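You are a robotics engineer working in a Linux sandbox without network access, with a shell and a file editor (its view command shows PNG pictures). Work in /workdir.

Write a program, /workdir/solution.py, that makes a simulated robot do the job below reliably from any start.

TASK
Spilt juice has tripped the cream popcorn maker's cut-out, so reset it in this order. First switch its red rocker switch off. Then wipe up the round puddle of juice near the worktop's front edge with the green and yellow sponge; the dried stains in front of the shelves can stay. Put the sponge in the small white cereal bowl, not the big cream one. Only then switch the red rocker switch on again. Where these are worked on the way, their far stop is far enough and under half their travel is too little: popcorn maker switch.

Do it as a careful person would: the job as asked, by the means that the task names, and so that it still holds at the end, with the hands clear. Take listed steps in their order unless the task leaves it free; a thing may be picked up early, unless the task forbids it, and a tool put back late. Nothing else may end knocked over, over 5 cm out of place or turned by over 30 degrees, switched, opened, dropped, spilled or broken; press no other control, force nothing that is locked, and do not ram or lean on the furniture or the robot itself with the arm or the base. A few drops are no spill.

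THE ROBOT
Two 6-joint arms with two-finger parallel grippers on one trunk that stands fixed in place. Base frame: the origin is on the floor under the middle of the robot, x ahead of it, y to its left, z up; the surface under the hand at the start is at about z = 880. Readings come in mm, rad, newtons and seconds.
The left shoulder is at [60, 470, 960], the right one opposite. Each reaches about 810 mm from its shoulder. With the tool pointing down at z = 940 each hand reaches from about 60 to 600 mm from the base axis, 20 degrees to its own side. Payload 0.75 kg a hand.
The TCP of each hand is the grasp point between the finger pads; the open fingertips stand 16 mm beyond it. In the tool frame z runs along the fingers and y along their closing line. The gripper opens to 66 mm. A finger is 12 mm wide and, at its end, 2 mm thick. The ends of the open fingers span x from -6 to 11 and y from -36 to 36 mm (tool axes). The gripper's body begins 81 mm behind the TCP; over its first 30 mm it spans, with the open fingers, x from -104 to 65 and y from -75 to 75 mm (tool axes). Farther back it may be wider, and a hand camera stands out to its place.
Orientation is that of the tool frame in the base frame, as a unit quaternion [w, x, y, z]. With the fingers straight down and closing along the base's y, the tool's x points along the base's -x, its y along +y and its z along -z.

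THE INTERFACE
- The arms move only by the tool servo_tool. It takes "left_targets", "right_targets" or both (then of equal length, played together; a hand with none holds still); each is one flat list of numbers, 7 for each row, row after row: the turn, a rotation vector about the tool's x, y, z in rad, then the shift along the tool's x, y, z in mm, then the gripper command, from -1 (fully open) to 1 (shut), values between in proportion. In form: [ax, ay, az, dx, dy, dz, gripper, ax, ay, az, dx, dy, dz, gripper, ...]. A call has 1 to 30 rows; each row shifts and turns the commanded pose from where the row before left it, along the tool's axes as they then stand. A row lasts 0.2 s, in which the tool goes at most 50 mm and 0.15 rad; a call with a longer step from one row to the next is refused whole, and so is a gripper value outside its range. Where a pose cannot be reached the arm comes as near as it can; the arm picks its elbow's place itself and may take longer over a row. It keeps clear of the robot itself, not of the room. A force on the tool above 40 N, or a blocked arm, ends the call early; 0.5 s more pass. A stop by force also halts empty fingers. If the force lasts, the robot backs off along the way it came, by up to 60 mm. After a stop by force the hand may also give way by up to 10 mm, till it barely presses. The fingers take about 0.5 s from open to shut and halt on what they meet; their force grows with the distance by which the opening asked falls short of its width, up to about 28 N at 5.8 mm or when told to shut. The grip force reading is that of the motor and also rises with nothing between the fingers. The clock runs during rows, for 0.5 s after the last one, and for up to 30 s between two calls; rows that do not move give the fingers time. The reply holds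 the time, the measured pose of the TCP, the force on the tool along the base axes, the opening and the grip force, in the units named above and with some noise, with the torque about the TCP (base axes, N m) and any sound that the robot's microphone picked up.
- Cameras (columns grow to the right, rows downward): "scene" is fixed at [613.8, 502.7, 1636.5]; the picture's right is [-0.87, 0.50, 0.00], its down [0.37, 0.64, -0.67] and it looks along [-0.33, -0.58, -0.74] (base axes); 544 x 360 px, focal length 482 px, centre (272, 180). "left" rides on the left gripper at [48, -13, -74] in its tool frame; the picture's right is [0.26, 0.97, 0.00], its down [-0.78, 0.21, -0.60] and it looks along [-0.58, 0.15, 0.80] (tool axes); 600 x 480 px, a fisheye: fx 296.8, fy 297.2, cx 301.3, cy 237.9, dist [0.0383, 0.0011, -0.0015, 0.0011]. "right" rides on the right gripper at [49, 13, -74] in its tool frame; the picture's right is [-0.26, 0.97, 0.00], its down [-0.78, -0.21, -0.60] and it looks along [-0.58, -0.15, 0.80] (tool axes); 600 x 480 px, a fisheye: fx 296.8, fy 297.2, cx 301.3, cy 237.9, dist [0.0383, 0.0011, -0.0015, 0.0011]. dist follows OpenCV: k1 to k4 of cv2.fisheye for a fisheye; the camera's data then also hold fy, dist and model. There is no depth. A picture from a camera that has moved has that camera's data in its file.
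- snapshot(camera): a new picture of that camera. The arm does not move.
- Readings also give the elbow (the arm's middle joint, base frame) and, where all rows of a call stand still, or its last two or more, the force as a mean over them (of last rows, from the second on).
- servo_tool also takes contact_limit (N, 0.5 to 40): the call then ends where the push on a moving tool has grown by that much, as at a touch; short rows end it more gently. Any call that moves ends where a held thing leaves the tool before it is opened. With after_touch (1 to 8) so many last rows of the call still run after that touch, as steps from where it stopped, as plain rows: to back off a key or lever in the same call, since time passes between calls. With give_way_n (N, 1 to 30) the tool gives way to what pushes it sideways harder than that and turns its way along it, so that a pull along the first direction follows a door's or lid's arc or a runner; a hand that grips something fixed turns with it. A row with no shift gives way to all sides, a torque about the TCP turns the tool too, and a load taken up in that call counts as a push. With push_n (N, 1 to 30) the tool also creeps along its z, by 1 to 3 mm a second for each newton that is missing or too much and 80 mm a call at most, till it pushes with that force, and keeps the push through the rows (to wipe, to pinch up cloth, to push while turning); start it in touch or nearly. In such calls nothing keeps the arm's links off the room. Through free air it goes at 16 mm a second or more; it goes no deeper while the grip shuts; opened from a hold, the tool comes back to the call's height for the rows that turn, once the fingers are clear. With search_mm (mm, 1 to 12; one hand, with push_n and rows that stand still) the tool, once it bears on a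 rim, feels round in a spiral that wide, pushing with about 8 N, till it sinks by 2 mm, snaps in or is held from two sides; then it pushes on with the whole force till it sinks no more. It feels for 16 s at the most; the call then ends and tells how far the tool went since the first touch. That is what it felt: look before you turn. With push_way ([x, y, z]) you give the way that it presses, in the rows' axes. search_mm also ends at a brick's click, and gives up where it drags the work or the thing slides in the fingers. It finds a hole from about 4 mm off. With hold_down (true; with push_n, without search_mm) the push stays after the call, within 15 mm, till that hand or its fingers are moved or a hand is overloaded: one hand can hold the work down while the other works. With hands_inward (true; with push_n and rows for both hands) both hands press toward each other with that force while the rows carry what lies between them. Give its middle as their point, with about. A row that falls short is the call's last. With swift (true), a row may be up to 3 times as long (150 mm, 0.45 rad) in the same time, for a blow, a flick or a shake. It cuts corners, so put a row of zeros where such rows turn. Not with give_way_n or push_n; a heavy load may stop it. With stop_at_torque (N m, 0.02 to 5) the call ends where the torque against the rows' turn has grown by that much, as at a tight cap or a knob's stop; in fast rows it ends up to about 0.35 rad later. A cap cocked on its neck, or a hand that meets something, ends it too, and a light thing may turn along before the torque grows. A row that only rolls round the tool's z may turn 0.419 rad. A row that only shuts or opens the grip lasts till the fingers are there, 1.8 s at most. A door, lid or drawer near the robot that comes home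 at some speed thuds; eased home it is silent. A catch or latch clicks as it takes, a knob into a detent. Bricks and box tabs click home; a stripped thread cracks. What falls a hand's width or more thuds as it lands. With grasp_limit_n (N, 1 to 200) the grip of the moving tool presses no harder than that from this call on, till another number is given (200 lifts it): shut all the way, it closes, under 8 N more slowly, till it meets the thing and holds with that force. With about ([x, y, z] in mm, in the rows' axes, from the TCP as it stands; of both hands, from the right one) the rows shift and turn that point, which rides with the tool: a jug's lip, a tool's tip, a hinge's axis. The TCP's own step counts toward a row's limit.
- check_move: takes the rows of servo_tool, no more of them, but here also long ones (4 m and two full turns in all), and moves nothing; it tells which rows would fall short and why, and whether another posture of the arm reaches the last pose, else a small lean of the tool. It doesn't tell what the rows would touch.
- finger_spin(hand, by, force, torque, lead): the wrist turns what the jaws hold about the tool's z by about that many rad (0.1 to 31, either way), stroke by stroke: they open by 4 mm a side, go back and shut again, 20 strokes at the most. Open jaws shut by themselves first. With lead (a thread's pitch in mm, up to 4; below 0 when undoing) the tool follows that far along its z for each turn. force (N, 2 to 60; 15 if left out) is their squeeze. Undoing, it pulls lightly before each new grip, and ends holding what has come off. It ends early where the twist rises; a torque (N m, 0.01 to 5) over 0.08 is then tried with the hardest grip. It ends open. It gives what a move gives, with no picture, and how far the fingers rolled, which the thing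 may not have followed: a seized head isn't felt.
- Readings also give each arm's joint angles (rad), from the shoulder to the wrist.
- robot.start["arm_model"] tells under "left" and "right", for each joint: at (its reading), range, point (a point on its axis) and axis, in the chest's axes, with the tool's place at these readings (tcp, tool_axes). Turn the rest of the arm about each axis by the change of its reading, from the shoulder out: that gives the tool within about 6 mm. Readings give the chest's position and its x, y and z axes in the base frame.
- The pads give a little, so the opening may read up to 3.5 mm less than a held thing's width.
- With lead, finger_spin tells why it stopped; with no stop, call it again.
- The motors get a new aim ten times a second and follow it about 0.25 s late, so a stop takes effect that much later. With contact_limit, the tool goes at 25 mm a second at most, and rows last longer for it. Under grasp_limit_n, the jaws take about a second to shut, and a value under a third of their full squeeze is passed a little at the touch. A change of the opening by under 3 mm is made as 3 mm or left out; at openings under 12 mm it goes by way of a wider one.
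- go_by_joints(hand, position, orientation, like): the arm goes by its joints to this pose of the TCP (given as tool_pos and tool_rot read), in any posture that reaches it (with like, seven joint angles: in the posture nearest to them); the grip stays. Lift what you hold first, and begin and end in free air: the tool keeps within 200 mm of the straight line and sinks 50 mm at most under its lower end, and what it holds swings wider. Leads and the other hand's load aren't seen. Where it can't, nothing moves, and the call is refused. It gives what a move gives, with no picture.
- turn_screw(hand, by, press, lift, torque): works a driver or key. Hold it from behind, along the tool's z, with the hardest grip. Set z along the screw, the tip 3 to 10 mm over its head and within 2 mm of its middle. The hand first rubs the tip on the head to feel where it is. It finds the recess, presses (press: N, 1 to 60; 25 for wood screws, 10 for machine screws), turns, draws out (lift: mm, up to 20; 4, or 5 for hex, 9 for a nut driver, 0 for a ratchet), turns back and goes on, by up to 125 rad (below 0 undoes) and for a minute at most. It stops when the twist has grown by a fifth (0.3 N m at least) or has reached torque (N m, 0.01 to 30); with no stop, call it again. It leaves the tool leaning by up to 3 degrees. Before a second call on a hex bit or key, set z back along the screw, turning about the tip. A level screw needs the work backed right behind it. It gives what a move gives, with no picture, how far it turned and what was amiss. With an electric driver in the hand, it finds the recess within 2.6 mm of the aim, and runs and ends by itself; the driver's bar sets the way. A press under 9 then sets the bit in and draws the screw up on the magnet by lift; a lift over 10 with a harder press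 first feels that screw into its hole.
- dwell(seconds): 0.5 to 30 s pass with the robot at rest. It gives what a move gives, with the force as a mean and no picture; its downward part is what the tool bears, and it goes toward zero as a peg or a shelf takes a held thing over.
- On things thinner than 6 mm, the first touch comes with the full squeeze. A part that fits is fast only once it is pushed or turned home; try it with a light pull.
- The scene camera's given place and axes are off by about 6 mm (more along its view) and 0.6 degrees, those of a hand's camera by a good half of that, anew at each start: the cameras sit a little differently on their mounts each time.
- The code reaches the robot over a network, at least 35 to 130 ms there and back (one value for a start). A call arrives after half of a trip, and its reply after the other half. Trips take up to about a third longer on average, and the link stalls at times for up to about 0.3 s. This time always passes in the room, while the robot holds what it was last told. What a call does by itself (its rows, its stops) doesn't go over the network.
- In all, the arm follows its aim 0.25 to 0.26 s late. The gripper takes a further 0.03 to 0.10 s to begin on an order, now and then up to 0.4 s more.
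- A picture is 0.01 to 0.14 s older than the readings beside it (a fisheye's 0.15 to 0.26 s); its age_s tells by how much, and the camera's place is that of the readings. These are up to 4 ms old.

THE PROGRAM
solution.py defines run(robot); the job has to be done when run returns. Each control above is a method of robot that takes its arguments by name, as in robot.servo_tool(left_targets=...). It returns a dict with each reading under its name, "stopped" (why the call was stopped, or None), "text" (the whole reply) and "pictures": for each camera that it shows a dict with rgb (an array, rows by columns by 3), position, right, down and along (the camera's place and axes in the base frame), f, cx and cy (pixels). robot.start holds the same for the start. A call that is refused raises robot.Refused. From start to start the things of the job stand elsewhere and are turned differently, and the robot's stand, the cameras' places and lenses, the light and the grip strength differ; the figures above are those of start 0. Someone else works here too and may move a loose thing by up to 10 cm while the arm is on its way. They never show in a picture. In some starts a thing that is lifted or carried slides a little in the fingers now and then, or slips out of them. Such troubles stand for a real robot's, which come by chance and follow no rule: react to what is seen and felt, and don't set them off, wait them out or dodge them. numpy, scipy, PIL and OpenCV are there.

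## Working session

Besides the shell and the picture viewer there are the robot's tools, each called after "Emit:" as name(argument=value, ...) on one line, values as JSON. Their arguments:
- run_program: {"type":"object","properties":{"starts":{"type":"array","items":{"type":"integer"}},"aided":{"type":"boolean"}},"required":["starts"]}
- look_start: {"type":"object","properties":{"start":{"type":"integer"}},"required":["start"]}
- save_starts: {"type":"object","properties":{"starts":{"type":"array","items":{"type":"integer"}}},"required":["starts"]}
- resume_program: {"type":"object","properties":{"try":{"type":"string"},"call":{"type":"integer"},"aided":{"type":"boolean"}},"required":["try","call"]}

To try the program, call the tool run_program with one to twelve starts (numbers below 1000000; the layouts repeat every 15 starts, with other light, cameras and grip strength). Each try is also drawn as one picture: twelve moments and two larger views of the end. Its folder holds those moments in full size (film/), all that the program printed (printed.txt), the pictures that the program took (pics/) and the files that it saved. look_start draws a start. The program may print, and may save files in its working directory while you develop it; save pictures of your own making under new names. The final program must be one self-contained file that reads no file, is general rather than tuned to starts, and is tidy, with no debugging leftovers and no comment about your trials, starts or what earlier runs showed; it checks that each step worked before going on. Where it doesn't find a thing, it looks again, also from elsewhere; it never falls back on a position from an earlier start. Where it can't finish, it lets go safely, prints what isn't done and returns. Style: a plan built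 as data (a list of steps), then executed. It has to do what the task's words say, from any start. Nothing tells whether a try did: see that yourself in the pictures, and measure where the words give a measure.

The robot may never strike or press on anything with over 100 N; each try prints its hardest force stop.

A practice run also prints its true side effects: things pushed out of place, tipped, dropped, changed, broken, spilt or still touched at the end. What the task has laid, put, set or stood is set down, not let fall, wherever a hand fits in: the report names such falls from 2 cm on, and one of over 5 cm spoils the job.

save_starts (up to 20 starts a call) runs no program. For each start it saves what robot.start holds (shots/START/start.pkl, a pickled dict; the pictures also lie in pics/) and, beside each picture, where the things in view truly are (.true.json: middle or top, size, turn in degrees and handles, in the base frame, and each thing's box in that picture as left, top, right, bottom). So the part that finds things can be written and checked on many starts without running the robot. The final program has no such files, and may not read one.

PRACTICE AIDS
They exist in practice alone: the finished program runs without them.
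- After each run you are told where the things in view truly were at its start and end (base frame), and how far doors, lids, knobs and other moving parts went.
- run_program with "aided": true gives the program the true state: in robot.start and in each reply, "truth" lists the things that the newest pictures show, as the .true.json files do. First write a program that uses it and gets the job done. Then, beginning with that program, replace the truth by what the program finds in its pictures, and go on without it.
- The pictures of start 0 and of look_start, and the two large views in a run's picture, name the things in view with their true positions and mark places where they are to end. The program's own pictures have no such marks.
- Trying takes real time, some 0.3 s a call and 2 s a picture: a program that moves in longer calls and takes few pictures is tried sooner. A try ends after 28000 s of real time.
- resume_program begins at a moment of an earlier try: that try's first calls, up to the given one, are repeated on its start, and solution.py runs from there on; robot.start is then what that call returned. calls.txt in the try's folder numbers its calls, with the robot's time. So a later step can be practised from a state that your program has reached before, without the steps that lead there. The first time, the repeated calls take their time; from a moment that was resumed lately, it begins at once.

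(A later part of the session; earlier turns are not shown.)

```bash
cd /workdir/w; cat src/p2_find.py
```

```text
# --------------------------------------------------------------------------- the things

WORKTOP = 880.0
AREA = np.array([[160.0, -460.0], [800.0, 460.0]])     # the part of the worktop within the arms' reach
CELL = 2.0                                             # grain of the top-down maps

SPONGE = np.array([90.0, 60.0, 32.0])
SPONGE_CORNER, SCOURER = 6.0, 8.0
BOWL_RADIUS, BOWL_HEIGHT = 75.0, 68.0
TIP_NEAR, TIP_FAR, TIP_END = 9.3, -0.4, 16.0           # a fingertip's corners (tool x) and end (tool z)
OPENING = 66.0
SWITCH_HEIGHT = 51.0
ROCKER_TILT, MARK = np.radians(12), 7.5                # tilt at either stop; the O's and I's distance from the middle
ROCKER = np.array([27.7, 17.9, 7.0])                   # length, width, and its face's distance from the pivot
BEZEL = np.array([34.8, 24.6, 8.0, 3.2])               # length, width, depth, and its face's distance from the pivot


def top_down(view, image, z):
    """The image as a map of the level plane at height z; NaN where it shows nothing."""
    x, y = np.meshgrid(*[np.arange(lo, hi, CELL) for lo, hi in AREA.T], indexing="ij")
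    points = np.stack([x, y, np.full_like(x, z)], axis=-1)
    values = view.sample(image, view.project(points))
    rays = unit(points - view.pos)
    values[(rays @ view.axes[:, 2] < 0.45) | (rays[..., 2] > -0.12)] = np.nan
    return values, points


def robot_mask(view):
    """Black parts of the picture: the fingers, the arms and the lens's rim."""
    smooth = cv2.GaussianBlur(view.rgb, (0, 0), 1.5)
    black = (smooth.max(axis=2) < 0.36) & (np.ptp(smooth, axis=2) < 0.05 + 0.2 * smooth.mean(axis=2))
    black = cv2.morphologyEx(black.astype(np.uint8), cv2.MORPH_OPEN, np.ones((5, 5)))
    return cv2.dilate(black, np.ones((7, 7))) > 0


def unhidden(view, image):
    return np.where(robot_mask(view), np.nan, image)


def greenness(view):
    red, green, blue = cv2.split(cv2.GaussianBlur(view.rgb, (0, 0), 0.6))
    return np.clip((green - np.maximum(red, blue)) / (green + 0.08) / 0.25, 0, 1)


def yellowness(view):
    red, green, blue = cv2.split(cv2.GaussianBlur(view.rgb, (0, 0), 0.6))
    yellow = np.clip(((green - blue) / (green + 0.08) - 0.15) / 0.3, 0, 1)
    return yellow * np.clip((0.17 - np.abs(np.log((red + 0.02) / (green + 0.02)) - 0.05)) / 0.06 + 1, 0, 1)


def fingertip_outline(camera_side):
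    """The open fingertips' outline in the tool frame, as the hand's camera sees it."""
    points, beside = [], []
    for side in (-1, 1):
        upper, lower = (0.39, 0.18) if side == camera_side else (0.31, 0.22)
        near, far = (np.array([x, side * OPENING / 2, TIP_END]) for x in (TIP_NEAR, TIP_FAR))
        for start, along, out in ((near, [16 * upper, 0, -16], [1, 0, 0]), (near, far - near, [0, 0, 1]),
                                  (far, [-16 * lower, 0, -16], [-1, 0, 0])):
            edge = start + np.outer(np.linspace(0.15, 0.85, 10), along)
            points.append(edge)
            beside.append(edge + 0.5 * np.array(out))
    return np.concatenate(points), np.concatenate(beside)


def find_fingertips(view, tcp, attitude):
    """How far (tool axes) the open fingertips appear from where the readings put them, or None."""
    points, beside = fingertip_outline(np.sign((view.pos - tcp) @ attitude[:, 1]))

    def outline(shift):
        return tcp + (points + shift) @ attitude.T, tcp + (beside + shift) @ attitude.T

    dark = -np.clip(cv2.GaussianBlur(view.rgb.max(axis=2), (0, 0), 0.6), 0.15, 1.0)
    pixels, outer = (view.project(p) for p in outline(np.zeros(3)))
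    normals = edge_normals(pixels, outer - pixels)
    shifts = np.array(list(itertools.product(np.arange(-12, 12.1, 1.5), repeat=3)))
    tries = view.project(outline(shifts[:, None])[0])
    contrast = view.sample(dark, tries - 3 * normals) - view.sample(dark, tries + 3 * normals)
    start = shifts[np.clip(np.nan_to_num(contrast), -0.4, 0.4).mean(axis=1).argmax()]
    shift, _, (share,) = fit_outline(view, [(dark, 0.1, outline)], start, [5, 5, 5], (5, 3, 2))
    return shift if share > 0.7 else None


def rounded_rectangle(length, width, radius, count=96):
    """Points round a rectangle with round corners, and their outward normals."""
    half = np.array([length, width]) / 2 - radius
    corners = half * np.array([[1, 1], [-1, 1], [-1, -1], [1, -1], [1, 1]])
    angles = [np.linspace(i, i + 1, 9) * np.pi / 2 for i in range(4)] + [np.array([2 * np.pi])]
    chain = np.concatenate([c + radius * np.c_[np.cos(a), np.sin(a)] for c, a in zip(corners, angles)])
    run = np.r_[0, np.cumsum(np.linalg.norm(np.diff(chain, axis=0), axis=1))]
    at = np.linspace(0, run[-1], count, endpoint=False)
    points = np.c_[np.interp(at, run, chain[:, 0]), np.interp(at, run, chain[:, 1])]
    normals = unit(points - np.clip(points, -half, half))
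    return np.c_[points, np.zeros(count)], np.c_[normals, np.zeros(count)]


def slab_outline(view, rim, normals, face, axes, depth):
    """The outline of a slab with this face (its z points out of the face), as the camera sees it."""
    points, outward = face + rim @ axes.T, normals @ axes.T
    side_seen = ((view.pos - points) * outward).sum(axis=1) > 0
    points = points - np.outer(side_seen * depth, axes[:, 2])
    return points, points + 0.5 * np.where(side_seen[:, None], -axes[:, 2], outward)


def match_sponge(view, colour, z):
    """The place and turn at which a sponge-sized patch of this colour fits the level z best."""
    values, points = top_down(view, unhidden(view, 2 * colour - 1), z)
    values = np.nan_to_num(values)
    u, v = np.meshgrid(*[np.arange(-34, 35) * CELL] * 2, indexing="ij")
    best = (-np.inf, None, None)
    for yaw in np.radians(np.arange(0, 180, 6)):
        out = np.maximum(np.abs(u * np.cos(yaw) + v * np.sin(yaw)) - SPONGE[0] / 2,
                         np.abs(v * np.cos(yaw) - u * np.sin(yaw)) - SPONGE[1] / 2)
        inner, ring = (out < 0).astype(np.float32), ((out > 0) & (out < 12)).astype(np.float32)
        score = (cv2.filter2D(values, -1, inner) - 1.5 * cv2.filter2D(np.maximum(values, 0), -1, ring)) / inner.sum()
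        at = np.unravel_index(score.argmax(), score.shape)
        best = max(best, (score[at], points[at], yaw), key=lambda b: b[0])
    return best


def find_sponge(view):
    """The sponge lying flat, either side up: its top's middle, its yaw and the camera's lean; or None."""
    rim, normals = rounded_rectangle(SPONGE[0], SPONGE[1], SPONGE_CORNER)
    red, green, blue = cv2.split(cv2.GaussianBlur(view.rgb, (0, 0), 0.7))
    for colour, tint, depth in ((greenness(view), green - red, SCOURER),
                                (yellowness(view), red - blue, SPONGE[2] - SCOURER)):
        score, top, yaw = match_sponge(view, colour, WORKTOP + SPONGE[2])
        if score < 0.25:
            continue

        def outline(p):
            return slab_outline(view, rim, normals, p[:3], turn(p[3] * UP), depth)

        reach = np.clip(3000 / np.linalg.norm(top - view.pos), 5, 30)
        p, lean, (share,) = fit_outline(view, [(unhidden(view, tint), 0.05, outline)], [*top, yaw],
                                        [30, 30, 3, 0.3], (reach, reach / 2, 4, 2, 2))
        if share > 0.45:
            return {"top": p[:3], "yaw": p[3], "lean": lean, "share": share}
    return None


def juice_map(view):
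    """A top-down map of the worktop: 1 where it is juice-coloured, 0 where not, NaN where unseen."""
    red, green, blue = cv2.split(cv2.GaussianBlur(view.rgb, (0, 0), 0.8) + 0.02)
    warm, pale = np.log(red / green), np.log(green / blue)
    juice = (warm > 0.1) & (pale > 0.13) & (pale > 0.5 * warm) & (pale < 2.8 * warm) & (red > 0.5)
    return top_down(view, unhidden(view, juice.astype(np.float32)), WORKTOP)


def find_puddle(view):
    """The fullest round, even, bright patch of juice colour on the bare worktop, or None."""
    juice, points = juice_map(view)
    colours, _ = top_down(view, cv2.GaussianBlur(view.rgb, (0, 0), 1.0), WORKTOP)
    bare = (np.ptp(colours, axis=2) < 0.2 * colours.mean(axis=2)) & (colours.mean(axis=2) > 0.45)
    disc = cv2.getStructuringElement(cv2.MORPH_ELLIPSE, (7, 7))
    mask = cv2.morphologyEx((juice > 0.5).astype(np.uint8), cv2.MORPH_CLOSE, disc)
    count, labels = cv2.connectedComponents(cv2.morphologyEx(mask, cv2.MORPH_OPEN, disc))
    found = []
    for label in range(1, count):
        patch = (labels == label).astype(np.uint8)
        ring = cv2.dilate(patch, disc, iterations=3) > cv2.dilate(patch, disc)
        spots, red = points[patch > 0], colours[patch > 0][:, 0]
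        area = len(spots) * CELL ** 2
        if not 1200 < area < 8000 or np.nanmedian(red) < 0.85 or np.nanstd(red) > 0.1 * np.nanmean(red):
            continue
        radius = np.linalg.norm(spots - spots.mean(axis=0), axis=1).max()
        roundness = area / (np.pi * radius ** 2)
        if roundness > 0.5 and bare[ring].mean() > 0.6:
            found.append({"middle": spots.mean(axis=0), "radius": radius, "score": area * roundness,
                          "whole": bare[ring].mean() > 0.95})
    return max(found, key=lambda f: f["score"], default=None)


def whiteness(view):
    smooth = cv2.GaussianBlur(view.rgb, (0, 0), 1.5)
    colourless = np.ptp(smooth, axis=2) < 0.14 * smooth.mean(axis=2)
    burnt_out = cv2.GaussianBlur(view.raw, (0, 0), 1.5).min(axis=2) > 244
    return np.maximum(np.clip((smooth.mean(axis=2) - 0.9) / 0.3, 0, 1) * colourless, burnt_out)


def find_bowl(view):
    """The middle of the small white bowl's rim and the share of the rim that is seen; or None."""
    z = WORKTOP + BOWL_HEIGHT
    white, points = top_down(view, unhidden(view, whiteness(view) - 0.4), z)
    grey = unhidden(view, np.where(np.ptp(view.rgb, axis=2) > 0.3 * view.grey + 0.05, np.nan, view.grey))
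    slope = np.nan_to_num(np.gradient(cv2.GaussianBlur(top_down(view, grey, z)[0], (5, 5), 1.0)))
    slope = slope / (np.linalg.norm(slope, axis=0) + 0.02)
    u, v = np.meshgrid(*[np.arange(-48, 49) * CELL] * 2, indexing="ij")
    radius = np.hypot(u, v) + 1e-6
    inner = (radius < BOWL_RADIUS - 5) / (radius < BOWL_RADIUS - 5).sum()
    ring = np.exp(-0.5 * ((radius - BOWL_RADIUS) / 3) ** 2)
    ring *= 1.5 / ring.sum()
    score = (cv2.filter2D(np.nan_to_num(white), -1, inner) - cv2.filter2D(slope[0], -1, ring * u / radius)
             - cv2.filter2D(slope[1], -1, ring * v / radius))
    guess = points[np.unravel_index(score.argmax(), score.shape)]
    circle = np.array([heading(a) for a in np.linspace(0, 2 * np.pi, 90, endpoint=False)])

    def outline(p):
        return p[:3] + p[3] * circle, p[:3] + (p[3] + 0.5) * circle

    reach = np.clip(2500 / np.linalg.norm(guess - view.pos), 3, 16)
    p, _, (share,) = fit_outline(view, [(grey, 0.04, outline)], [*guess, BOWL_RADIUS], [30, 30, 2, 1],
                                 (reach, reach / 2, 2, 2))
    sure = share > 0.7 or (share > 0.45 and score.max() > 0.7)
    return {"rim": p[:3], "share": share} if sure and abs(p[3] - BOWL_RADIUS) < 7 else None


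def rocker_axes(yaw, tilt):
    """Up along the rocker's face, across it and out of it; the switch is pressed along `yaw`."""
    return turn(yaw * UP) @ turn([0, tilt, 0]) @ np.array([[0, 0, -1], [0, 1, 0], [1, 0, 0]], float)


def red_patches(view):
    """Rocker-sized red patches at about the switch's height, the likeliest first: (place, contour)."""
    red, green, blue = cv2.split(cv2.GaussianBlur(view.rgb, (0, 0), 0.7))
    mask = ((red > 1.8 * green) & (red > 1.8 * blue) & (red > 0.25)).astype(np.uint8)
    found = []
    for contour in cv2.findContours(cv2.morphologyEx(mask, cv2.MORPH_CLOSE, np.ones((3, 3))),
                                    cv2.RETR_EXTERNAL, cv2.CHAIN_APPROX_NONE)[0]:
        rays = view.rays(contour[:, 0])
        ray = unit(rays.mean(axis=0))
        width = np.ptp(rays @ unit(np.cross(ray, UP)))
        if len(contour) < 12 or width < 1e-3:
            continue
        distance = 1.15 * ROCKER[1] / width
        if ray[2] < -0.45:
            by_size, distance = distance, (WORKTOP + SWITCH_HEIGHT - view.pos[2]) / ray[2]
            misfit = abs(np.log(by_size / distance)) / 0.5
        else:
            misfit = abs(view.pos[2] + ray[2] * distance - WORKTOP - SWITCH_HEIGHT) / (15 + 0.15 * distance)
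        place = view.pos + ray * distance
        if misfit < 1 and np.all(place[:2] > AREA[0]) and np.all(place[:2] < AREA[1]):
            found.append((misfit, place, contour))
    return [(place, contour) for _, place, contour in sorted(found, key=lambda f: f[0])]


def rocker_marks(view, contour):
    """The pixels of the white O (below) and I (above) on a red patch, or None."""
    face = cv2.fillConvexPoly(np.zeros(view.grey.shape, np.uint8), cv2.convexHull(contour), 1)
    face = cv2.erode(face, np.ones((3, 3))) > 0
    blue = cv2.GaussianBlur(view.rgb[..., 2], (0, 0), 0.6)
    if face.sum() < 60:
        return None
    dull, bright = np.percentile(blue[face], [40, 98])
    count, _, stats, middles = cv2.connectedComponentsWithStats((face & (blue > 0.6 * dull + 0.4 * bright)).astype(np.uint8))
    compact = [i for i in range(1, count) if stats[i, 2] < 2.0 * stats[i, 3] and stats[i, 4] > 0.01 * face.sum()]
    marks = middles[sorted(compact, key=lambda i: -stats[i, 4])[:2]]
    return marks[np.argsort(view.rays(marks)[:, 2])] if len(marks) == 2 else None


def find_switch(view, yaw=0.0):
    """From close by: the rocker's pivot, the yaw along which it is pressed and its tilt (above 0: on); or None."""
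    red, green, _ = cv2.split(cv2.GaussianBlur(view.rgb, (0, 0), 0.5))
    bezel_rim, rocker_rim = rounded_rectangle(*BEZEL[:2], 3.0, 48), rounded_rectangle(*ROCKER[:2], 1.5, 48)

    def bezel(p):
        axes = rocker_axes(p[3], 0)
        return slab_outline(view, *bezel_rim, p[:3] + axes @ [1.0, 0, BEZEL[3]], axes, BEZEL[2])

    def rocker(p):
        axes = rocker_axes(p[3], p[4])
        depth = ROCKER[2] - BEZEL[3] - rocker_rim[0][:, 0] * np.tan(p[4])
        return slab_outline(view, *rocker_rim, p[:3] + ROCKER[2] * axes[:, 2], axes, depth)

    def marks(p):
        return p[:3] + np.array([[-MARK, 0, ROCKER[2]], [MARK, 0, ROCKER[2]]]) @ rocker_axes(p[3], p[4]).T

    for place, contour in red_patches(view):
        pixels = rocker_marks(view, contour)
        if pixels is None:
            continue
        fits = []
        for tilt in (-ROCKER_TILT, ROCKER_TILT):
            start = [*(place + ROCKER[2] * heading(yaw))[:2], WORKTOP + SWITCH_HEIGHT, yaw, tilt]
            fits.append(fit_outline(view, [(-red, 0.12, bezel), (red - green, 0.12, rocker)], start,
                                    [30, 30, 2, 0.25, 0.15], (0, 5, 3, 2, 2), (pixels, marks)))
        p, lean, shares = max(fits, key=lambda f: sum(f[2]))
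        if min(shares) > 0.55:
            return {"pivot": p[:3], "yaw": p[3], "tilt": p[4], "lean": lean, "share": min(shares)}
    return None
```

```bash
cd /workdir/w; cat src/p3_arm.py
```

```text
# --------------------------------------------------------------------------- the arms

OPEN, SHUT = -1.0, 1.0
WRIST = 200.0                                          # from the wrist's centre to the TCP
STRETCH = 598.0                                        # the farthest that the wrist is sent from the shoulder
PADS = np.array([4.5, 0.0, 4.0])                       # middle of the part of the pads that holds the sponge
HAND = np.array([                                      # the hand as balls: x, y, z, radius (tool frame)
    [4, 35, 8, 8], [4, -35, 8, 8], [4, 42, -15, 15], [4, -42, -15, 15],
    [14, 48, -42, 17], [14, -48, -42, 17], [-8, 48, -42, 17], [-8, -48, -42, 17],
    [0, 48, -95, 34], [0, -48, -95, 34], [0, 0, -100, 38], [0, 0, -150, 38], [0, 0, -200, 45],
    [52, 0, -76, 20], [-88, 0, -120, 36]], float)


class Setback(Exception):
    """Something went wrong that another try may put right."""


def attitude(yaw, tilt):
    """The fingers pointing down, then swung by `tilt` toward the heading `yaw`; they close across it."""
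    return turn(yaw * UP) @ turn([0, -tilt, 0]) @ np.diag([-1.0, 1.0, -1.0])


def wrapped(angle):
    return (angle + np.pi) % (2 * np.pi) - np.pi


def clearance(balls, posts):
    """The least gap between balls (x, y, z, radius) and upright posts (x, y, top, radius)."""
    balls, posts = np.asarray(balls)[:, None], np.asarray(posts)[None]
    aside = np.linalg.norm(balls[..., :2] - posts[..., :2], axis=2) - posts[..., 3]
    above = balls[..., 2] - posts[..., 2]
    apart = np.hypot(np.maximum(aside, 0), np.maximum(above, 0)) + np.minimum(np.maximum(aside, above), 0)
    return (apart - balls[..., 3]).min()


def hand_balls(tcp, axes):
    return np.c_[tcp + HAND[:, :3] @ axes.T, HAND[:, 3]]


class Arm:
    """One arm with its gripper and camera. Moves go from the measured pose, so each mends the last one's error."""

    def __init__(self, robot, side):
        self.robot, self.side = robot, side
        self.sign = 1.0 if side == "left" else -1.0
        self.shoulder = np.array(robot.start["arm_model"][side]["point"][1]) + robot.start["chest position"]
        self.grip = OPEN
        self.mount_error = None                        # of the camera, in the tool frame
        self.lean = np.eye(3)                          # takes the hand's true attitude to the one read
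        self.hold = None                               # yaw and tilt with which the sponge is held
        self._read(robot.start)

    def _read(self, reply):
        self.tcp = np.array(reply[f"{self.side}_tool_pos"], float)
        self.axes = Rotation.from_quat(np.roll(reply[f"{self.side}_tool_rot"], -1)).as_matrix()
        self.gap = reply[f"{self.side}_finger_gap"]

    def bearing(self, place):
        return np.arctan2(place[1] - self.shoulder[1], place[0] - self.shoulder[0])

    def spare_reach(self, tcp, axes):
        return STRETCH - np.linalg.norm(tcp - WRIST * axes[:, 2] - self.shoulder)

    def within_reach(self, tcp, axes):
        """The TCP drawn back, at the same height, as far as the arm needs."""
        wrist = tcp - WRIST * axes[:, 2] - self.shoulder
        beyond = np.hypot(*wrist[:2]) - np.sqrt(STRETCH ** 2 - wrist[2] ** 2)
        return tcp - max(beyond, 0) * unit(wrist * [1, 1, 0])

    def send(self, rows, **options):
        """Plays the rows; returns the reply of the call that ended them."""
        for first in range(0, len(rows), 30):
            flat = [float(value) for row in rows[first:first + 30] for value in (*row, self.grip)]
            reply = self.robot.servo_tool(**{f"{self.side}_targets": flat}, **options)
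            self._read(reply)
            if reply["stopped"]:
                break
        if self.hold and self.gap < 20:
            self.hold = None
            raise Setback("the sponge slipped out of the fingers")
        if reply["stopped"] and "contact_limit" not in options:
            raise Setback(f"the {self.side} arm was stopped: {reply['stopped']}")
        return reply

    def move(self, tcp, axes=None, pace=28.0, **options):
        """Goes in a straight line, at most `pace` mm a row, with a soft start and end."""
        axes = self.axes if axes is None else axes
        shift = self.within_reach(np.asarray(tcp, float), axes) - self.tcp
        twist = Rotation.from_matrix(self.axes.T @ axes).as_rotvec()
        count = int(np.ceil(max(np.linalg.norm(shift) / pace, np.linalg.norm(twist) / 0.11, 1)))
        shares = np.r_[0.5, np.ones(count - 1), 0.5] / count if count > 1 else [1.0]
        done = np.cumsum(shares) - shares
        return self.send([[*(twist * share), *((self.axes @ turn(twist * before)).T @ shift * share)]
                          for share, before in zip(shares, done)], **options)

    def settle(self, tcp, axes, within=3.0, **options):
        """Moves, and moves again while the soft joints leave the tool off its aim."""
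        for _ in range(4):
            self.move(tcp, axes, **options)
            if np.linalg.norm(self.within_reach(tcp, axes) - self.tcp) < within:
                return

    def set_grip(self, grip):
        self.grip = grip
        self.send([np.zeros(6)] * 3)

    def look(self):
        """A picture from the hand's camera, placed by where the fingertips truly are."""
        self._read(self.robot.dwell(seconds=0.5))
        view = View(self.robot.snapshot(camera=self.side)["pictures"][self.side])
        if self.mount_error is None and self.gap > OPENING - 1:
            self.mount_error = find_fingertips(view, self.tcp, self.axes)
        if self.mount_error is not None:
            view.pos = view.pos - self.axes @ self.mount_error
        view.hinge, view.doubt = self.tcp, 0.06
        return view

    def point_at(self, place, distance, yaw, tilt):
        axes = attitude(yaw, tilt)
        self.move(place - distance * axes[:, 2], axes)

    def park(self):
        """Goes up and back to the arm's own side, looking at the middle of the worktop."""
        if self.tcp[2] < WORKTOP + 130:
            self.move([*self.tcp[:2], WORKTOP + 150])
        axes = attitude(-self.sign * np.radians(35), np.radians(25))
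        if self.sign * self.tcp[1] > 400:
            lane = attitude(0.0, np.radians(10))
            self.move([220, self.tcp[1], WORKTOP + 240], lane)
            self.move([220, self.sign * 340, WORKTOP + 240], lane)
        self.move([290, self.sign * 240, WORKTOP + 240], axes)
```

```bash
cd /workdir/w; cat src/p4_job.py; cat src/p5_plan.py; cat src/dev.py
```

```text
# --------------------------------------------------------------------------- the job

HOLD_HEIGHT = 23.0                                     # of the pads' middle over the sponge's underside
WIPE_RADIUS = 24.0
BOWL_REST = 20.0                                       # height of the sponge's underside as it lies in the bowl
TILTS = np.radians(np.arange(0, 51, 5))
ENOUGH = 25.0                                          # more room or spare reach than this is no better


def holding_pose(bottom, yaw, tilt):
    """The TCP and true attitude of a hand that holds the sponge with its underside's middle at `bottom`."""
    axes = attitude(yaw, tilt)
    return bottom + HOLD_HEIGHT * UP - axes @ PADS, axes


def on_worktop(place, height=0.0):
    return np.array([place[0], place[1], WORKTOP + height])


class Job:
    """What is known of the worktop, and the steps of the job with their checks."""

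    def __init__(self, robot):
        self.robot = robot
        self.right, self.left = Arm(robot, "right"), Arm(robot, "left")
        self.arms = (self.right, self.left)
        self.switch = self.sponge = self.puddle = self.bowl = None
        self.juice = None

    # ---- looking

    def scene(self):
        return View(self.robot.snapshot(camera="scene")["pictures"]["scene"])

    def views(self, arms):
        """Pictures from the fixed camera and these hands; if more are asked for, from other places too."""
        yield self.scene()
        for arm in arms:
            yield arm.look()
        for x, y in ((380, 40), (520, 140), (330, 230)):
            for arm in arms:
                if not arm.hold and not self.other(arm).hold:
                    place = on_worktop([x, arm.sign * y])
                    arm.point_at(place, 270, 0.6 * arm.bearing(place), np.radians(25 + (x - 380) / 10))
                    view = arm.look()
                    arm.park()
                    yield view

    def search(self, name, finder, arms):
        found = next(filter(None, map(finder, self.views(arms))), None)
        if found is None:
            raise Setback(f"the {name} is not to be seen")
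        return found

    def other(self, arm):
        return self.left if arm is self.right else self.right

    def look_round(self):
        for arm in self.arms:
            arm.park()
        self.switch = self.search("switch", lambda view: view.dist is not None and rough_switch(view), [self.right])
        self.sponge = self.search("sponge", find_sponge, self.arms)
        self.bowl = self.search("cereal bowl", find_bowl, self.arms[::-1])
        puddles = [p for p in map(find_puddle, [self.scene(), self.right.look(), self.left.look()]) if p]
        self.puddle = max(puddles, key=lambda p: p["whole"]) if puddles else self.search("puddle", find_puddle, self.arms)
        self.juice = self.puddle["middle"]

    def all_found(self):
        return all(arm.mount_error is not None for arm in self.arms)

    # ---- room for the hand

    def posts(self, bowl=True):
        """What stands on the worktop, as upright posts (x, y, top, radius)."""
        maker = self.switch["pivot"] + 73 * heading(self.switch["yaw"])
        posts = [[*maker[:2], WORKTOP + 300, 75], [maker[0], maker[1] + 70, WORKTOP + 300, 50],
                 [maker[0] - 180, maker[1] - 310, WORKTOP + 400, 80]]
        return posts + [[*self.bowl["rim"][:2], WORKTOP + BOWL_HEIGHT, BOWL_RADIUS]] * bowl

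    def ease(self, arm, bottom, yaw, tilt, play=0.0, rise=40.0, bowl=True):
        """How easily the arm holds the sponge so, `play` to any side and `rise` higher; below 0 it can't."""
        tcp, axes = holding_pose(bottom, yaw, tilt)
        balls = np.r_[hand_balls(tcp, axes), [[*(bottom + 16 * UP + s * heading(yaw)), 30] for s in (-18, 18)]]
        room = clearance(balls, self.posts(bowl)) - play
        reach = arm.spare_reach(tcp + rise * UP, axes) - play
        twist = abs(wrapped(yaw - arm.bearing(bottom)))
        return min(room, ENOUGH) + min(reach, ENOUGH) + 3 * min(room, reach, 0) - ENOUGH - 4 * twist ** 2 - 12 * tilt

    def best_yaw(self, arm, bottom, tilt, yaws=None, **options):
        yaws = arm.bearing(bottom) + np.radians(np.arange(-75, 76, 15)) if yaws is None else yaws
        return max((self.ease(arm, bottom, yaw, tilt, **options), yaw) for yaw in yaws)

    def at_sponge(self, arm, tilt):
        return self.best_yaw(arm, on_worktop(self.sponge["top"]), tilt, self.sponge["yaw"] + np.array([0, np.pi]))

    def at_juice(self, arm, tilt):
        return self.best_yaw(arm, on_worktop(self.juice), tilt, play=WIPE_RADIUS, rise=10)

    def at_bowl(self, arm, tilt):
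        return self.best_yaw(arm, on_worktop(self.bowl["rim"], BOWL_REST), tilt, rise=25, bowl=False)

    # ---- the switch

    def see_switch(self):
        found = find_switch(self.right.look(), self.switch["yaw"])
        self.switch = found or self.switch
        return found

    def press_pose(self, on, back, swing, tilt):
        """The TCP, true attitude and way of a press on the rocker's raised end, `back` mm short of it."""
        end = 1 if on else -1
        face = rocker_axes(self.switch["yaw"], -end * ROCKER_TILT)
        way = heading(self.switch["yaw"]) * np.cos(0.25) + end * UP * np.sin(0.25)
        axes = attitude(self.switch["yaw"] + swing, tilt)
        spot = self.switch["pivot"] + face @ [end * 9.8, 0, ROCKER[2]]
        return spot - back * way - axes @ [TIP_FAR, 0, TIP_END], axes, way

    def press_stance(self, on):
        """The swing and tilt of the hand that leave most room in front of the switch."""
        posts = self.posts()[2:] + ([] if on else [[*self.sponge["top"][:2], WORKTOP + SPONGE[2], 45]])

        def merit(stance):
            tcp, axes, _ = self.press_pose(on, 15, *stance)
            room = min(clearance(hand_balls(tcp, axes)[2:], posts), 15)
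            return room + min(self.right.spare_reach(tcp, axes), 0) - 15 * abs(stance[0]) - 20 * abs(stance[1] - np.radians(62 if on else 52))

        return max(itertools.product(np.radians([0, -15, 15, -30, 30]), np.radians([42, 47, 52, 57, 62])), key=merit)

    def face_switch(self, on):
        """Brings the open hand to some 10 cm before the switch, with the switch in its camera's view."""
        arm = self.right
        arm.set_grip(OPEN)
        for _ in range(2):
            tcp, axes, _ = self.press_pose(on, 0, 0, np.radians(50))
            arm.settle(tcp - 100 * heading(self.switch["yaw"]) + 75 * UP, axes, within=10)
            if self.see_switch():
                return
            arm.park()
            self.switch = self.search("switch", lambda view: view.dist is not None and rough_switch(view), [arm])
        raise Setback("the switch can't be made out from close by")

    def work_switch(self, on):
        arm = self.right
        self.face_switch(on)
        if (self.switch["tilt"] > 0) == on:
            return
        stance = self.press_stance(on)
        for back, above in ((50, 30), (28, 0), (18, 0), (11, 0), (6, 0)):
            tcp, axes, way = self.press_pose(on, back, *stance)
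            arm.move(tcp + above * UP, self.switch["lean"] @ axes, pace=15)
            before = self.switch["pivot"]
            if not self.see_switch() or np.linalg.norm(self.switch["pivot"] - before) > 10 + back / 2:
                raise Setback("the switch is no longer where it was")
        spot, axes, way = self.press_pose(on, 0, *stance)
        arm.set_grip(SHUT)
        for _ in range(16):
            depth = (arm.tcp - spot) @ way
            aside = spot + depth * way - arm.tcp
            if depth > 9 or "click" in str(arm.move(arm.tcp + 2 * way + 0.7 * aside).get("heard")):
                break
        arm.move(spot - 35 * way + 10 * UP, pace=15)

    def switch_is(self, on):
        self.face_switch(on)
        return (self.switch["tilt"] > 0) == on

    # ---- the sponge

    def sight_sponge(self, arm):
        found = find_sponge(arm.look())
        if found is None:
            raise Setback("the sponge is no longer under the hand")
        moved = np.linalg.norm((found["top"] - self.sponge["top"])[:2])
        self.sponge, arm.lean = found, found["lean"]
        return moved

    def grasp_pose(self, yaw, tilt):
        yaw += wrapped(2 * (self.sponge["yaw"] - yaw)) / 2
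        return (*holding_pose(self.sponge["top"] - SPONGE[2] * UP, yaw, tilt), yaw)

    def pick_up(self, arm, tilt):
        """Lowers the open fingers round the sponge, which leaves them only 3 mm a side, and lifts it."""
        self.other(arm).park()
        arm.set_grip(OPEN)
        for _ in range(4):
            yaw = self.at_sponge(arm, tilt)[1]
            tcp, axes, yaw = self.grasp_pose(yaw, tilt)
            arm.settle(tcp + 90 * UP - 25 * heading(yaw), arm.lean @ axes, within=10)
            if self.sight_sponge(arm) < 30:
                break
        height = 55.0
        for _ in range(14):
            tcp, axes, yaw = self.grasp_pose(yaw, tilt)
            arm.move(tcp + height * UP, arm.lean @ axes, pace=10)
            if self.sight_sponge(arm) > 20:
                raise Setback("the sponge was moved")
            tcp, axes, yaw = self.grasp_pose(yaw, tilt)
            off = arm.tcp - tcp
            twist = Rotation.from_matrix(arm.axes.T @ arm.lean @ axes).magnitude()
            if off[2] < 33 and abs(off @ axes[:, 1]) < 1.2 and np.hypot(*off[:2]) < 5 and twist < 0.05:
                break
            height = max(height - 9, 28)
        else:
            raise Setback("the fingers won't line up with the sponge")
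        for height in (21, 14, 7, 0):
            arm.move(tcp + height * UP, arm.lean @ axes)
        if arm.tcp[2] > tcp[2] + 7:
            raise Setback("a finger came down on the sponge")
        arm.set_grip(SHUT)
        if not 40 < arm.gap < SPONGE[1] + 2:
            raise Setback("the fingers did not close on the sponge's sides")
        arm.hold = (yaw, tilt)
        arm.move(arm.tcp + 25 * UP, pace=10)

    def carry(self, arm, bottom, yaw, least=20.0):
        """Takes the held sponge over `bottom`, no higher than the things on the way need."""
        first, tilt = arm.hold
        bearing = arm.bearing(bottom)
        swing = wrapped(yaw - bearing) - wrapped(first - bearing)
        start = arm.tcp + attitude(first, tilt) @ PADS

        def room(height):
            poses = [holding_pose(on_worktop(start + s * (bottom - start), height), first + s * swing, tilt)
                     for s in np.linspace(0, 1, 12)]
            return min(clearance(np.r_[hand_balls(*pose), [[*(pose[0] - 12 * UP), 15]]], self.posts()[3:]) for pose in poses)

        height = least if least > BOWL_HEIGHT or room(least) > 20 else BOWL_HEIGHT + 20
        tcp, axes = holding_pose(on_worktop(bottom, height), yaw, tilt)
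        if arm.tcp[2] < tcp[2] - 8:
            arm.move([*arm.tcp[:2], tcp[2]], pace=15)
        arm.settle(tcp, arm.lean @ axes, within=5, pace=20)
        arm.hold = (yaw, tilt)

    def set_down(self, arm, bottom):
        """Lowers the held sponge till it rests at about `bottom`, opens and lifts the hand off it."""
        tcp, axes = holding_pose(bottom, *arm.hold)
        arm.settle(tcp + 15 * UP, arm.lean @ axes, within=4, pace=10)
        for _ in range(3):
            arm.move(tcp - 4 * UP, pace=4, contact_limit=6)
            if arm.tcp[2] < tcp[2] + 8:
                break
        self.sponge = {"top": bottom + SPONGE[2] * UP, "yaw": arm.hold[0]}
        self.let_go(arm)

    def let_go(self, arm):
        arm.hold = None
        arm.set_grip(OPEN)
        arm.move(arm.tcp + 45 * UP, pace=8)

    def pass_over(self, giver, use):
        """Lays the held sponge where the other hand can take it for its use."""
        taker, tilt = self.other(giver), giver.hold[1]
        uses = [(use(taker, t)[0], t) for t in TILTS]
        uses = sorted(uses, reverse=True)[:3]

        def merit(option):
            bottom, yaw = option
            if self.juice is not None and np.linalg.norm((bottom - self.juice)[:2]) < 95:
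                return -np.inf
            taking = max(min(self.best_yaw(taker, bottom, t, [yaw, yaw + np.pi], rise=60)[0], ease) for ease, t in uses)
            giving = self.ease(giver, bottom, yaw, tilt)
            return min(giving, taking) + 0.2 * (giving + taking)

        spots = [on_worktop([self.puddle["middle"][0] + x, y]) for x in range(-60, 91, 30) for y in range(-120, 121, 30)]
        bottom, yaw = max(itertools.product(spots, -giver.sign * np.radians([0, 30, 60, 90, 120])), key=merit)
        self.carry(giver, bottom, yaw)
        self.set_down(giver, bottom)
        giver.park()

    def fetch_sponge(self, use):
        """Gets the sponge into the hand that is best placed for `use`; returns that arm."""
        for _ in range(2):
            holder = next((arm for arm in self.arms if arm.hold), None)
            if holder and use(holder, holder.hold[1])[0] > 0:
                return holder
            best = max(self.arms, key=lambda arm: max(use(arm, tilt)[0] for tilt in TILTS))
            if holder is best:
                return holder
            if holder:
                self.pass_over(holder, use)
            self.sponge = self.search("sponge", find_sponge, self.arms)
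            ease, arm, tilt = max(((min(self.at_sponge(arm, tilt)[0], use(arm, tilt)[0]), arm, tilt)
                                   for arm in self.arms for tilt in TILTS), key=lambda option: option[0])
            if ease < -15:
                _, arm, tilt = max(((self.at_sponge(arm, tilt)[0], arm, tilt)
                                    for arm in self.arms for tilt in TILTS[3:]), key=lambda option: option[0])
            self.pick_up(arm, tilt)
            if ease >= -15:
                return arm
        raise Setback("no hand can take the sponge there")

    # ---- wiping

    def wipe(self):
        arm = self.fetch_sponge(self.at_juice)
        middle = on_worktop(self.juice)
        self.carry(arm, middle, self.at_juice(arm, arm.hold[1])[1])
        tcp, axes = holding_pose(middle, *arm.hold)
        arm.move(tcp, arm.lean @ axes, pace=8)
        angles = np.arange(0, 6 * np.pi + 0.01, np.pi / 6)
        radii = WIPE_RADIUS * np.minimum(np.minimum(angles, angles[::-1]) / (np.pi / 2), 1)
        path = np.array([radius * heading(angle) for radius, angle in zip(radii, angles)])
        rows = [np.r_[0, 0, 0, step @ arm.axes] for step in np.diff(path, axis=0)]
        arm.send([np.zeros(6)] * 4 + rows, push_n=5, push_way=[float(v) for v in -UP @ arm.axes])
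        arm.settle(tcp + 25 * UP, arm.lean @ axes, within=8, pace=12)

    def worktop_is_dry(self):
        """Looks where the puddle was; what is left of it becomes the next aim."""
        arm = next((arm for arm in self.arms if arm.hold), None)
        if arm:
            aside = on_worktop(self.puddle["middle"] + [-30, arm.sign * 150, 0])
            self.carry(arm, aside, arm.hold[0])
        for view in self.views(self.arms):
            juice, points = juice_map(view)
            near = np.linalg.norm((points - self.puddle["middle"])[..., :2], axis=2) < self.puddle["radius"] + 25
            wet = cv2.morphologyEx((near & (juice > 0.5)).astype(np.uint8), cv2.MORPH_OPEN, np.ones((2, 2))) > 0
            if wet.sum() * CELL ** 2 > 20:
                self.juice = points[wet].mean(axis=0)
                return False
            if view.dist is not None and np.isnan(juice[near]).mean() < 0.05:
                self.juice = None
                return True
        self.juice = None
        return True

    # ---- the bowl

    def put_in_bowl(self):
        self.bowl = self.search("cereal bowl", find_bowl, self.arms[::-1])
        arm = self.fetch_sponge(self.at_bowl)
        for _ in range(4):
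            rim = self.bowl["rim"]
            self.carry(arm, rim, self.at_bowl(arm, arm.hold[1])[1], least=BOWL_HEIGHT + 18)
            self.bowl = find_bowl(arm.look()) or self.search("cereal bowl", find_bowl, [self.other(arm)])
            if np.linalg.norm((self.bowl["rim"] - rim)[:2]) < 20:
                break
        self.set_down(arm, on_worktop(self.bowl["rim"], BOWL_REST))

    def sponge_is_in_bowl(self):
        for arm in self.arms:
            arm.park()
        for view in self.views(self.arms[::-1]):
            colour, points = top_down(view, unhidden(view, np.maximum(greenness(view), yellowness(view))),
                                      WORKTOP + BOWL_REST + SPONGE[2])
            inside = np.linalg.norm((points - self.bowl["rim"])[..., :2], axis=2) < BOWL_RADIUS
            if np.isnan(colour[inside]).mean() < 0.2:
                return np.nansum(colour[inside]) * CELL ** 2 > 0.6 * SPONGE[0] * SPONGE[1]
        return False

    # ---- starting afresh, and ending

    def recover(self):
        for arm in self.arms:
            if not arm.hold:
                arm.set_grip(OPEN)
                arm.park()

    def clear_hands(self):
        for arm in self.arms:
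            if arm.hold:
                self.set_down(arm, on_worktop(arm.tcp))
            arm.set_grip(OPEN)
            arm.park()


def rough_switch(view):
    patches = red_patches(view)
    return patches and {"pivot": on_worktop(patches[0][0], SWITCH_HEIGHT) + [ROCKER[2], 0, 0], "yaw": 0.0}


# --------------------------------------------------------------------------- the plan

Step = namedtuple("Step", "name act check arguments tries")

PLAN = [
    Step("find the switch, the puddle, the sponge and the bowl", Job.look_round, Job.all_found, (), 3),
    Step("switch the popcorn maker off", Job.work_switch, Job.switch_is, (False,), 5),
    Step("wipe up the puddle", Job.wipe, Job.worktop_is_dry, (), 8),
    Step("put the sponge in the cereal bowl", Job.put_in_bowl, Job.sponge_is_in_bowl, (), 8),
    Step("switch the popcorn maker on", Job.work_switch, Job.switch_is, (True,), 5),
]


def carry_out(job, step):
    """Does one step till its check holds; tells whether it did."""
    troubled = False
    for _ in range(step.tries):
        try:
            if troubled:
                job.recover()
            step.act(job, *step.arguments)
            if step.check(job, *step.arguments):
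                return True
            print(f"{step.name}: not done yet")
            troubled = False
        except (Setback, job.robot.Refused) as trouble:
            print(f"{step.name}: {trouble}")
            troubled = True
    return False


def run(robot):
    job = Job(robot)
    for number, step in enumerate(PLAN):
        if not carry_out(job, step):
            print("Not done: " + "; ".join(left.name for left in PLAN[number:]))
            break
        print(f"{step.name}: done")
    job.clear_hands()


# DEV ONLY
import pickle as _pk, functools as _ft
np.set_printoptions(precision=1, suppress=True, linewidth=200)
_S = {'n': 0, 'truth': {}, 'clock': 0}
class _Rob:
    def __init__(s, r): s.r = r; s.start = r.start; s.Refused = r.Refused; s._t(r.start)
    def _t(s, x):
        for t in x.get('truth') or []: _S['truth'][t['name']] = t
        _S['clock'] = x.get('clock', _S['clock']); return x
    def snapshot(s, camera):
        x = s._t(s.r.snapshot(camera=camera)); _S['pic'] = x['pictures'][camera]; _S['n'] += 1
        if camera == 'scene': _pk.dump(dict(cam=_S['pic'], side='scene', truth=dict(_S['truth'])), open('v%03d.pkl' % _S['n'], 'wb'))
        return x
    def dwell(s, **k): return s._t(s.r.dwell(**k))
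    def servo_tool(s, **k):
        x = s._t(s.r.servo_tool(**k)); sd = 'left' if 'left_targets' in k else 'right'
        o = {a: b for a, b in k.items() if 'targets' not in a and a != 'push_way'}
        print('      mv %.0f' % x['clock'], sd[0], len(k[sd + '_targets']) // 7, np.array(x[sd + '_tool_pos']), 'F', np.array(x[sd + '_contact_force']), 'gap', x[sd + '_finger_gap'], o or '', x['stopped'] or '', ('HEARD ' + str(x['heard'])) if x.get('heard') else '')
        return x
_look = Arm.look
def _look2(self):
    v = _look(self)
    _pk.dump(dict(cam=_S['pic'], side=self.side, p=self.tcp, R=self.axes, gap=self.gap, mount=self.mount_error, truth=dict(_S['truth']), hold=self.hold), open('v%03d.pkl' % _S['n'], 'wb'))
    return v
Arm.look = _look2
def _fmt(r):
    if isinstance(r, dict):
        return ' '.join('%s=%s' % (k, np.degrees(Rotation.from_matrix(v).as_rotvec())[:2] if k == 'lean' else round(float(np.degrees(v)), 1) if k in ('yaw', 'tilt') else v if isinstance(v, np.ndarray) else round(float(v), 2)) for k, v in r.items())
    return str(r)
def _wrapf(name, tname):
    f = globals()[name]
    def g(view, *a, **k):
        r = f(view, *a, **k); t = _S['truth'].get(tname, {})
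        print('   v%03d' % _S['n'], 'scene' if view.dist is None else 'hand', name, _fmt(r), '| true', t.get('pivot', t.get('centre', '')), t.get('now', ''))
        return r
    globals()[name] = g
for _n, _t in (('find_switch', 'popcorn maker switch'), ('rough_switch', 'popcorn maker switch'), ('find_sponge', 'sponge'), ('find_bowl', 'cereal bowl'), ('find_puddle', ''), ('find_fingertips', '')): _wrapf(_n, _t)
def _wrapm(name):
    f = getattr(Job, name)
    def g(self, *a, **k):
        print(' >', name, '%.0fs' % _S['clock'], *[x.side if isinstance(x, Arm) else getattr(x, '__name__', None) or (round(float(np.degrees(x))) if isinstance(x, float) else x) for x in a])
        return f(self, *a, **k)
    setattr(Job, name, g)
for _n in ('pick_up', 'carry', 'set_down', 'pass_over', 'recover'): _wrapm(_n)
_run = run
def run(robot):
    _run(_Rob(robot))
```

```bash
cd /workdir; head -75 runs/006_start0/printed.txt | cut -c1-200
```

```text
      mv 2 r 8 [ 290.4 -236.9 1117.7] F [ 6.8 10.   7.6] gap 66.0   
      mv 4 l 8 [ 289.7  236.1 1117.7] F [  7.9 -10.3   9.4] gap 66.0   
   v002 hand find_fingertips [-0.1 -1.1  2.4] | true  
   v002 hand rough_switch pivot=[585.  -99.4 931. ] yaw=0.0 | true [575.0, -110.0, 931.0] 12.0
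   v003 scene find_sponge top=[ 432.9 -189.1  913.4] yaw=23.0 lean=[-0.1  0. ] share=1.0 | true [431.0, -191.0, 896.0] 
   v004 scene find_bowl rim=[464.6 171.2 948.4] share=0.93 | true [465.0, 167.0, 914.0] 
   v007 hand find_fingertips [ 1.  -0.3 -2.6] | true  
   v007 scene find_puddle middle=[370.4 -29.2 880. ] radius=34.53 score=1888.88 whole=1.0 | true  
   v007 hand find_puddle middle=[363.2 -45.7 880. ] radius=31.89 score=1839.27 whole=1.0 | true  
   v007 hand find_puddle middle=[363.2 -38.7 880. ] radius=36.38 score=1880.43 whole=1.0 | true  
find the switch, the puddle, the sponge and the bowl: done
      mv 11 r 3 [ 290.2 -237.8 1117.6] F [3.5 4.1 2.3] gap 66.0   
      mv 14 r 10 [ 463.  -104.3 1010.9] F [ -7.9 -14.4  -2.1] gap 66.0   
   v008 hand find_switch pivot=[573.6 -97.4 932.4] yaw=5.8 tilt=4.7 lean=[-5.  -3.5] share=0.81 | true [575.0, -110.0, 931.0] 12.0
      mv 16 r 5 [ 503.6 -101.4  982.3] F [-2.   1.2  4.8] gap 66.0   
   v009 hand find_switch pivot=[575.2 -99.2 933.1] yaw=6.4 tilt=7.3 lean=[-4.9 -3.5] share=0.83 | true [575.0, -110.0, 931.0] 12.0
      mv 20 r 5 [ 524.7 -104.8  939.9] F [-6.4 -5.7  4.6] gap 66.0   
   v010 hand find_switch pivot=[576.1 -99.9 933.5] yaw=6.9 tilt=13.7 lean=[-4.6 -3. ] share=1.0 | true [575.0, -110.0, 931.0] 12.0
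      mv 22 r 1 [ 538.  -106.8  937.9] F [-10.8 -11.5   2.4] gap 66.0   
   v011 hand find_switch pivot=[ 576.  -100.9  933.9] yaw=7.2 tilt=13.4 lean=[-4.5 -2.5] share=1.0 | true [575.0, -110.0, 931.0] 12.0
      mv 24 r 1 [ 542.9 -104.8  938.2] F [-11.4 -11.4   1.6] gap 66.0   
   v012 hand find_switch pivot=[ 576.  -101.4  933.1] yaw=7.3 tilt=15.0 lean=[-4.4 -3.7] share=1.0 | true [575.0, -110.0, 931.0] 12.0
      mv 26 r 1 [ 547.5 -104.   936.1] F [-9.4 -9.   3.2] gap 66.0   
   v013 hand find_switch pivot=[ 576.3 -101.3  934.2] yaw=7.5 tilt=12.9 lean=[-4.6 -1.4] share=1.0 | true [575.0, -110.0, 931.0] 12.0
      mv 29 r 3 [ 548.6 -103.5  936.8] F [-5.5 -5.   2.6] gap 0.0   
      mv 30 r 1 [ 549.8 -104.8  935.1] F [-11.7 -10.7   1.8] gap 0.0   
      mv 31 r 1 [ 551.5 -104.8  937.1] F [-12.8 -11.9   1.6] gap 0.0   
      mv 31 r 1 [ 551.2 -102.9  935.3] F [-15.2 -12.4   2.8] gap 0.0   
      mv 32 r 1 [ 551.4 -100.3  935.7] F [-19.9 -12.3   3.5] gap 0.0   
      mv 33 r 1 [551.4 -98.6 935.8] F [-15.1  -3.8   4.2] gap 0.0   
      mv 34 r 1 [551.4 -97.7 935.7] F [-13.2   1.1   3.6] gap 0.0   
      mv 35 r 1 [ 555.  -101.8  934.2] F [-5.2  8.3  4.7] gap 0.0   
      mv 36 r 1 [ 560.1 -109.2  933.4] F [-7.8 -0.2  2.6] gap 0.0   HEARD click
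      mv 37 r 4 [ 530.8 -116.7  937.3] F [14.2 13.6 -5.8] gap 0.0   
      mv 39 r 3 [ 529.5 -116.8  937.3] F [ 9.5  9.9 -6.6] gap 65.6   
      mv 40 r 5 [ 458.2 -116.6 1015.1] F [11.7 12.5 -2.5] gap 65.6   
   v014 hand find_switch pivot=[ 577.2 -101.8  931.5] yaw=6.8 tilt=-14.7 lean=[-4.3 -4. ] share=0.81 | true [583.0, -114.0, 931.0] -12.0
switch the popcorn maker off: done
   v015 scene find_sponge top=[ 433.1 -192.1  912.3] yaw=23.7 lean=[-0.  0.] share=0.58 | true [431.0, -191.0, 896.0] 
 > pick_up 41s right 5
      mv 43 l 1 [ 290.8  239.5 1119.5] F [  7.  -10.4   7.3] gap 66.0   
      mv 44 r 3 [ 456.5 -117.  1014.9] F [ 9.3 10.6 -2.3] gap 65.6   
      mv 47 r 9 [ 409.3 -200.7 1007.7] F [-13.4  -8.6  -6.6] gap 65.6   
      mv 48 r 1 [ 413.6 -200.5  999.4] F [-12.5  -8.8  -5.1] gap 65.6   
   v016 hand find_sponge top=[ 431.7 -187.7  919.2] yaw=27.9 lean=[-4.6  1.3] share=0.97 | true [431.0, -191.0, 896.0] 
      mv 51 r 5 [ 436.4 -187.8  970.3] F [-13.5 -12.   -4.7] gap 65.6   
   v017 hand find_sponge top=[ 431.1 -190.5  916.6] yaw=28.1 lean=[-4.   0.3] share=0.97 | true [431.0, -191.0, 896.0] 
      mv 54 r 3 [ 436.3 -187.1  954.4] F [9.  6.1 4.1] gap 65.6   
   v018 hand find_sponge top=[ 431.1 -190.5  916. ] yaw=28.2 lean=[-4.1  0.6] share=0.98 | true [431.0, -191.0, 896.0] 
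      mv 56 r 1 [ 434.5 -187.9  944.8] F [11.1  9.1  2. ] gap 65.6   
   v019 hand find_sponge top=[ 430.7 -190.7  915.5] yaw=28.3 lean=[-3.9  0.5] share=0.96 | true [431.0, -191.0, 896.0] 
      mv 59 r 1 [ 434.1 -188.5  938.7] F [10.8  9.1  2.1] gap 65.6   
   v020 hand find_sponge top=[ 430.3 -190.9  915.3] yaw=28.3 lean=[-3.9  0.4] share=0.96 | true [431.0, -191.0, 896.0] 
      mv 62 r 1 [ 434.  -187.8  935.1] F [8.8 7.6 2.6] gap 65.6   
      mv 62 r 1 [ 433.9 -189.2  927.8] F [5.8 6.4 3.5] gap 65.6   
      mv 63 r 1 [ 433.9 -190.   923.5] F [2.3 2.3 6.4] gap 65.6   
      mv 64 r 1 [ 434.5 -188.7  909.6] F [2.  0.5 5.5] gap 65.6   
      mv 66 r 3 [ 434.3 -188.3  909.1] F [4.2 3.8 9.5] gap 17.2   
wipe up the puddle: the fingers did not close on the sponge's sides
 > recover 66s
      mv 68 r 3 [ 433.6 -188.3  907.6] F [-1.7 -2.1  3.3] gap 65.9   
      mv 69 r 6 [ 435.7 -187.1 1007.5] F [ 1.   0.4 -7.9] gap 65.9   
      mv 72 r 8 [ 287.7 -244.9 1129.8] F [8.7 7.4 8.3] gap 65.9   
      mv 73 l 3 [ 290.1  241.7 1120.2] F [ 3.6 -4.7  0.4] gap 66.0   
      mv 74 l 1 [ 289.1  242.4 1119.9] F [-2.2  5.1 -8.8] gap 66.0   
   v021 scene find_sponge top=[ 432.4 -188.2  913.3] yaw=22.9 lean=[-0.1  0. ] share=1.0 | true [431.0, -190.0, 896.0] 
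 > pick_up 74s right 5
      mv 75 l 1 [ 289.6  241.8 1121.8] F [ -5.2   8.1 -10. ] gap 66.0   
      mv 76 r 3 [ 287.1 -245.1 1129.2] F [6.7 6.2 5.4] gap 65.9   
      mv 78 r 8 [ 411.  -194.  1006.7] F [-12.6 -10.3  -5.8] gap 65.9   
   v022 hand find_sponge top=[ 431.3 -184.7  919.1] yaw=27.4 lean=[-5.2  0.8] share=1.0 | true [431.0, -190.0, 896.0] 
      mv 82 r 6 [ 433.9 -182.7  970.2] F [-14.2 -10.2  -2.9] gap 65.9   
   v023 hand find_sponge top=[ 431.2 -187.9  916.6] yaw=27.6 lean=[-4.7  0.5] share=1.0 | true [431.0, -190.0, 896.0] 
      mv 85 r 3 [ 436.4 -185.1  957.9] F [4.3 5.3 5.8] gap 65.9   
   v024 hand find_sponge top=[ 430.4 -189.3  916.3] yaw=27.8 lean=[-4.1  0.5] share=1.0 | true [431.0, -190.0, 896.0] 
```

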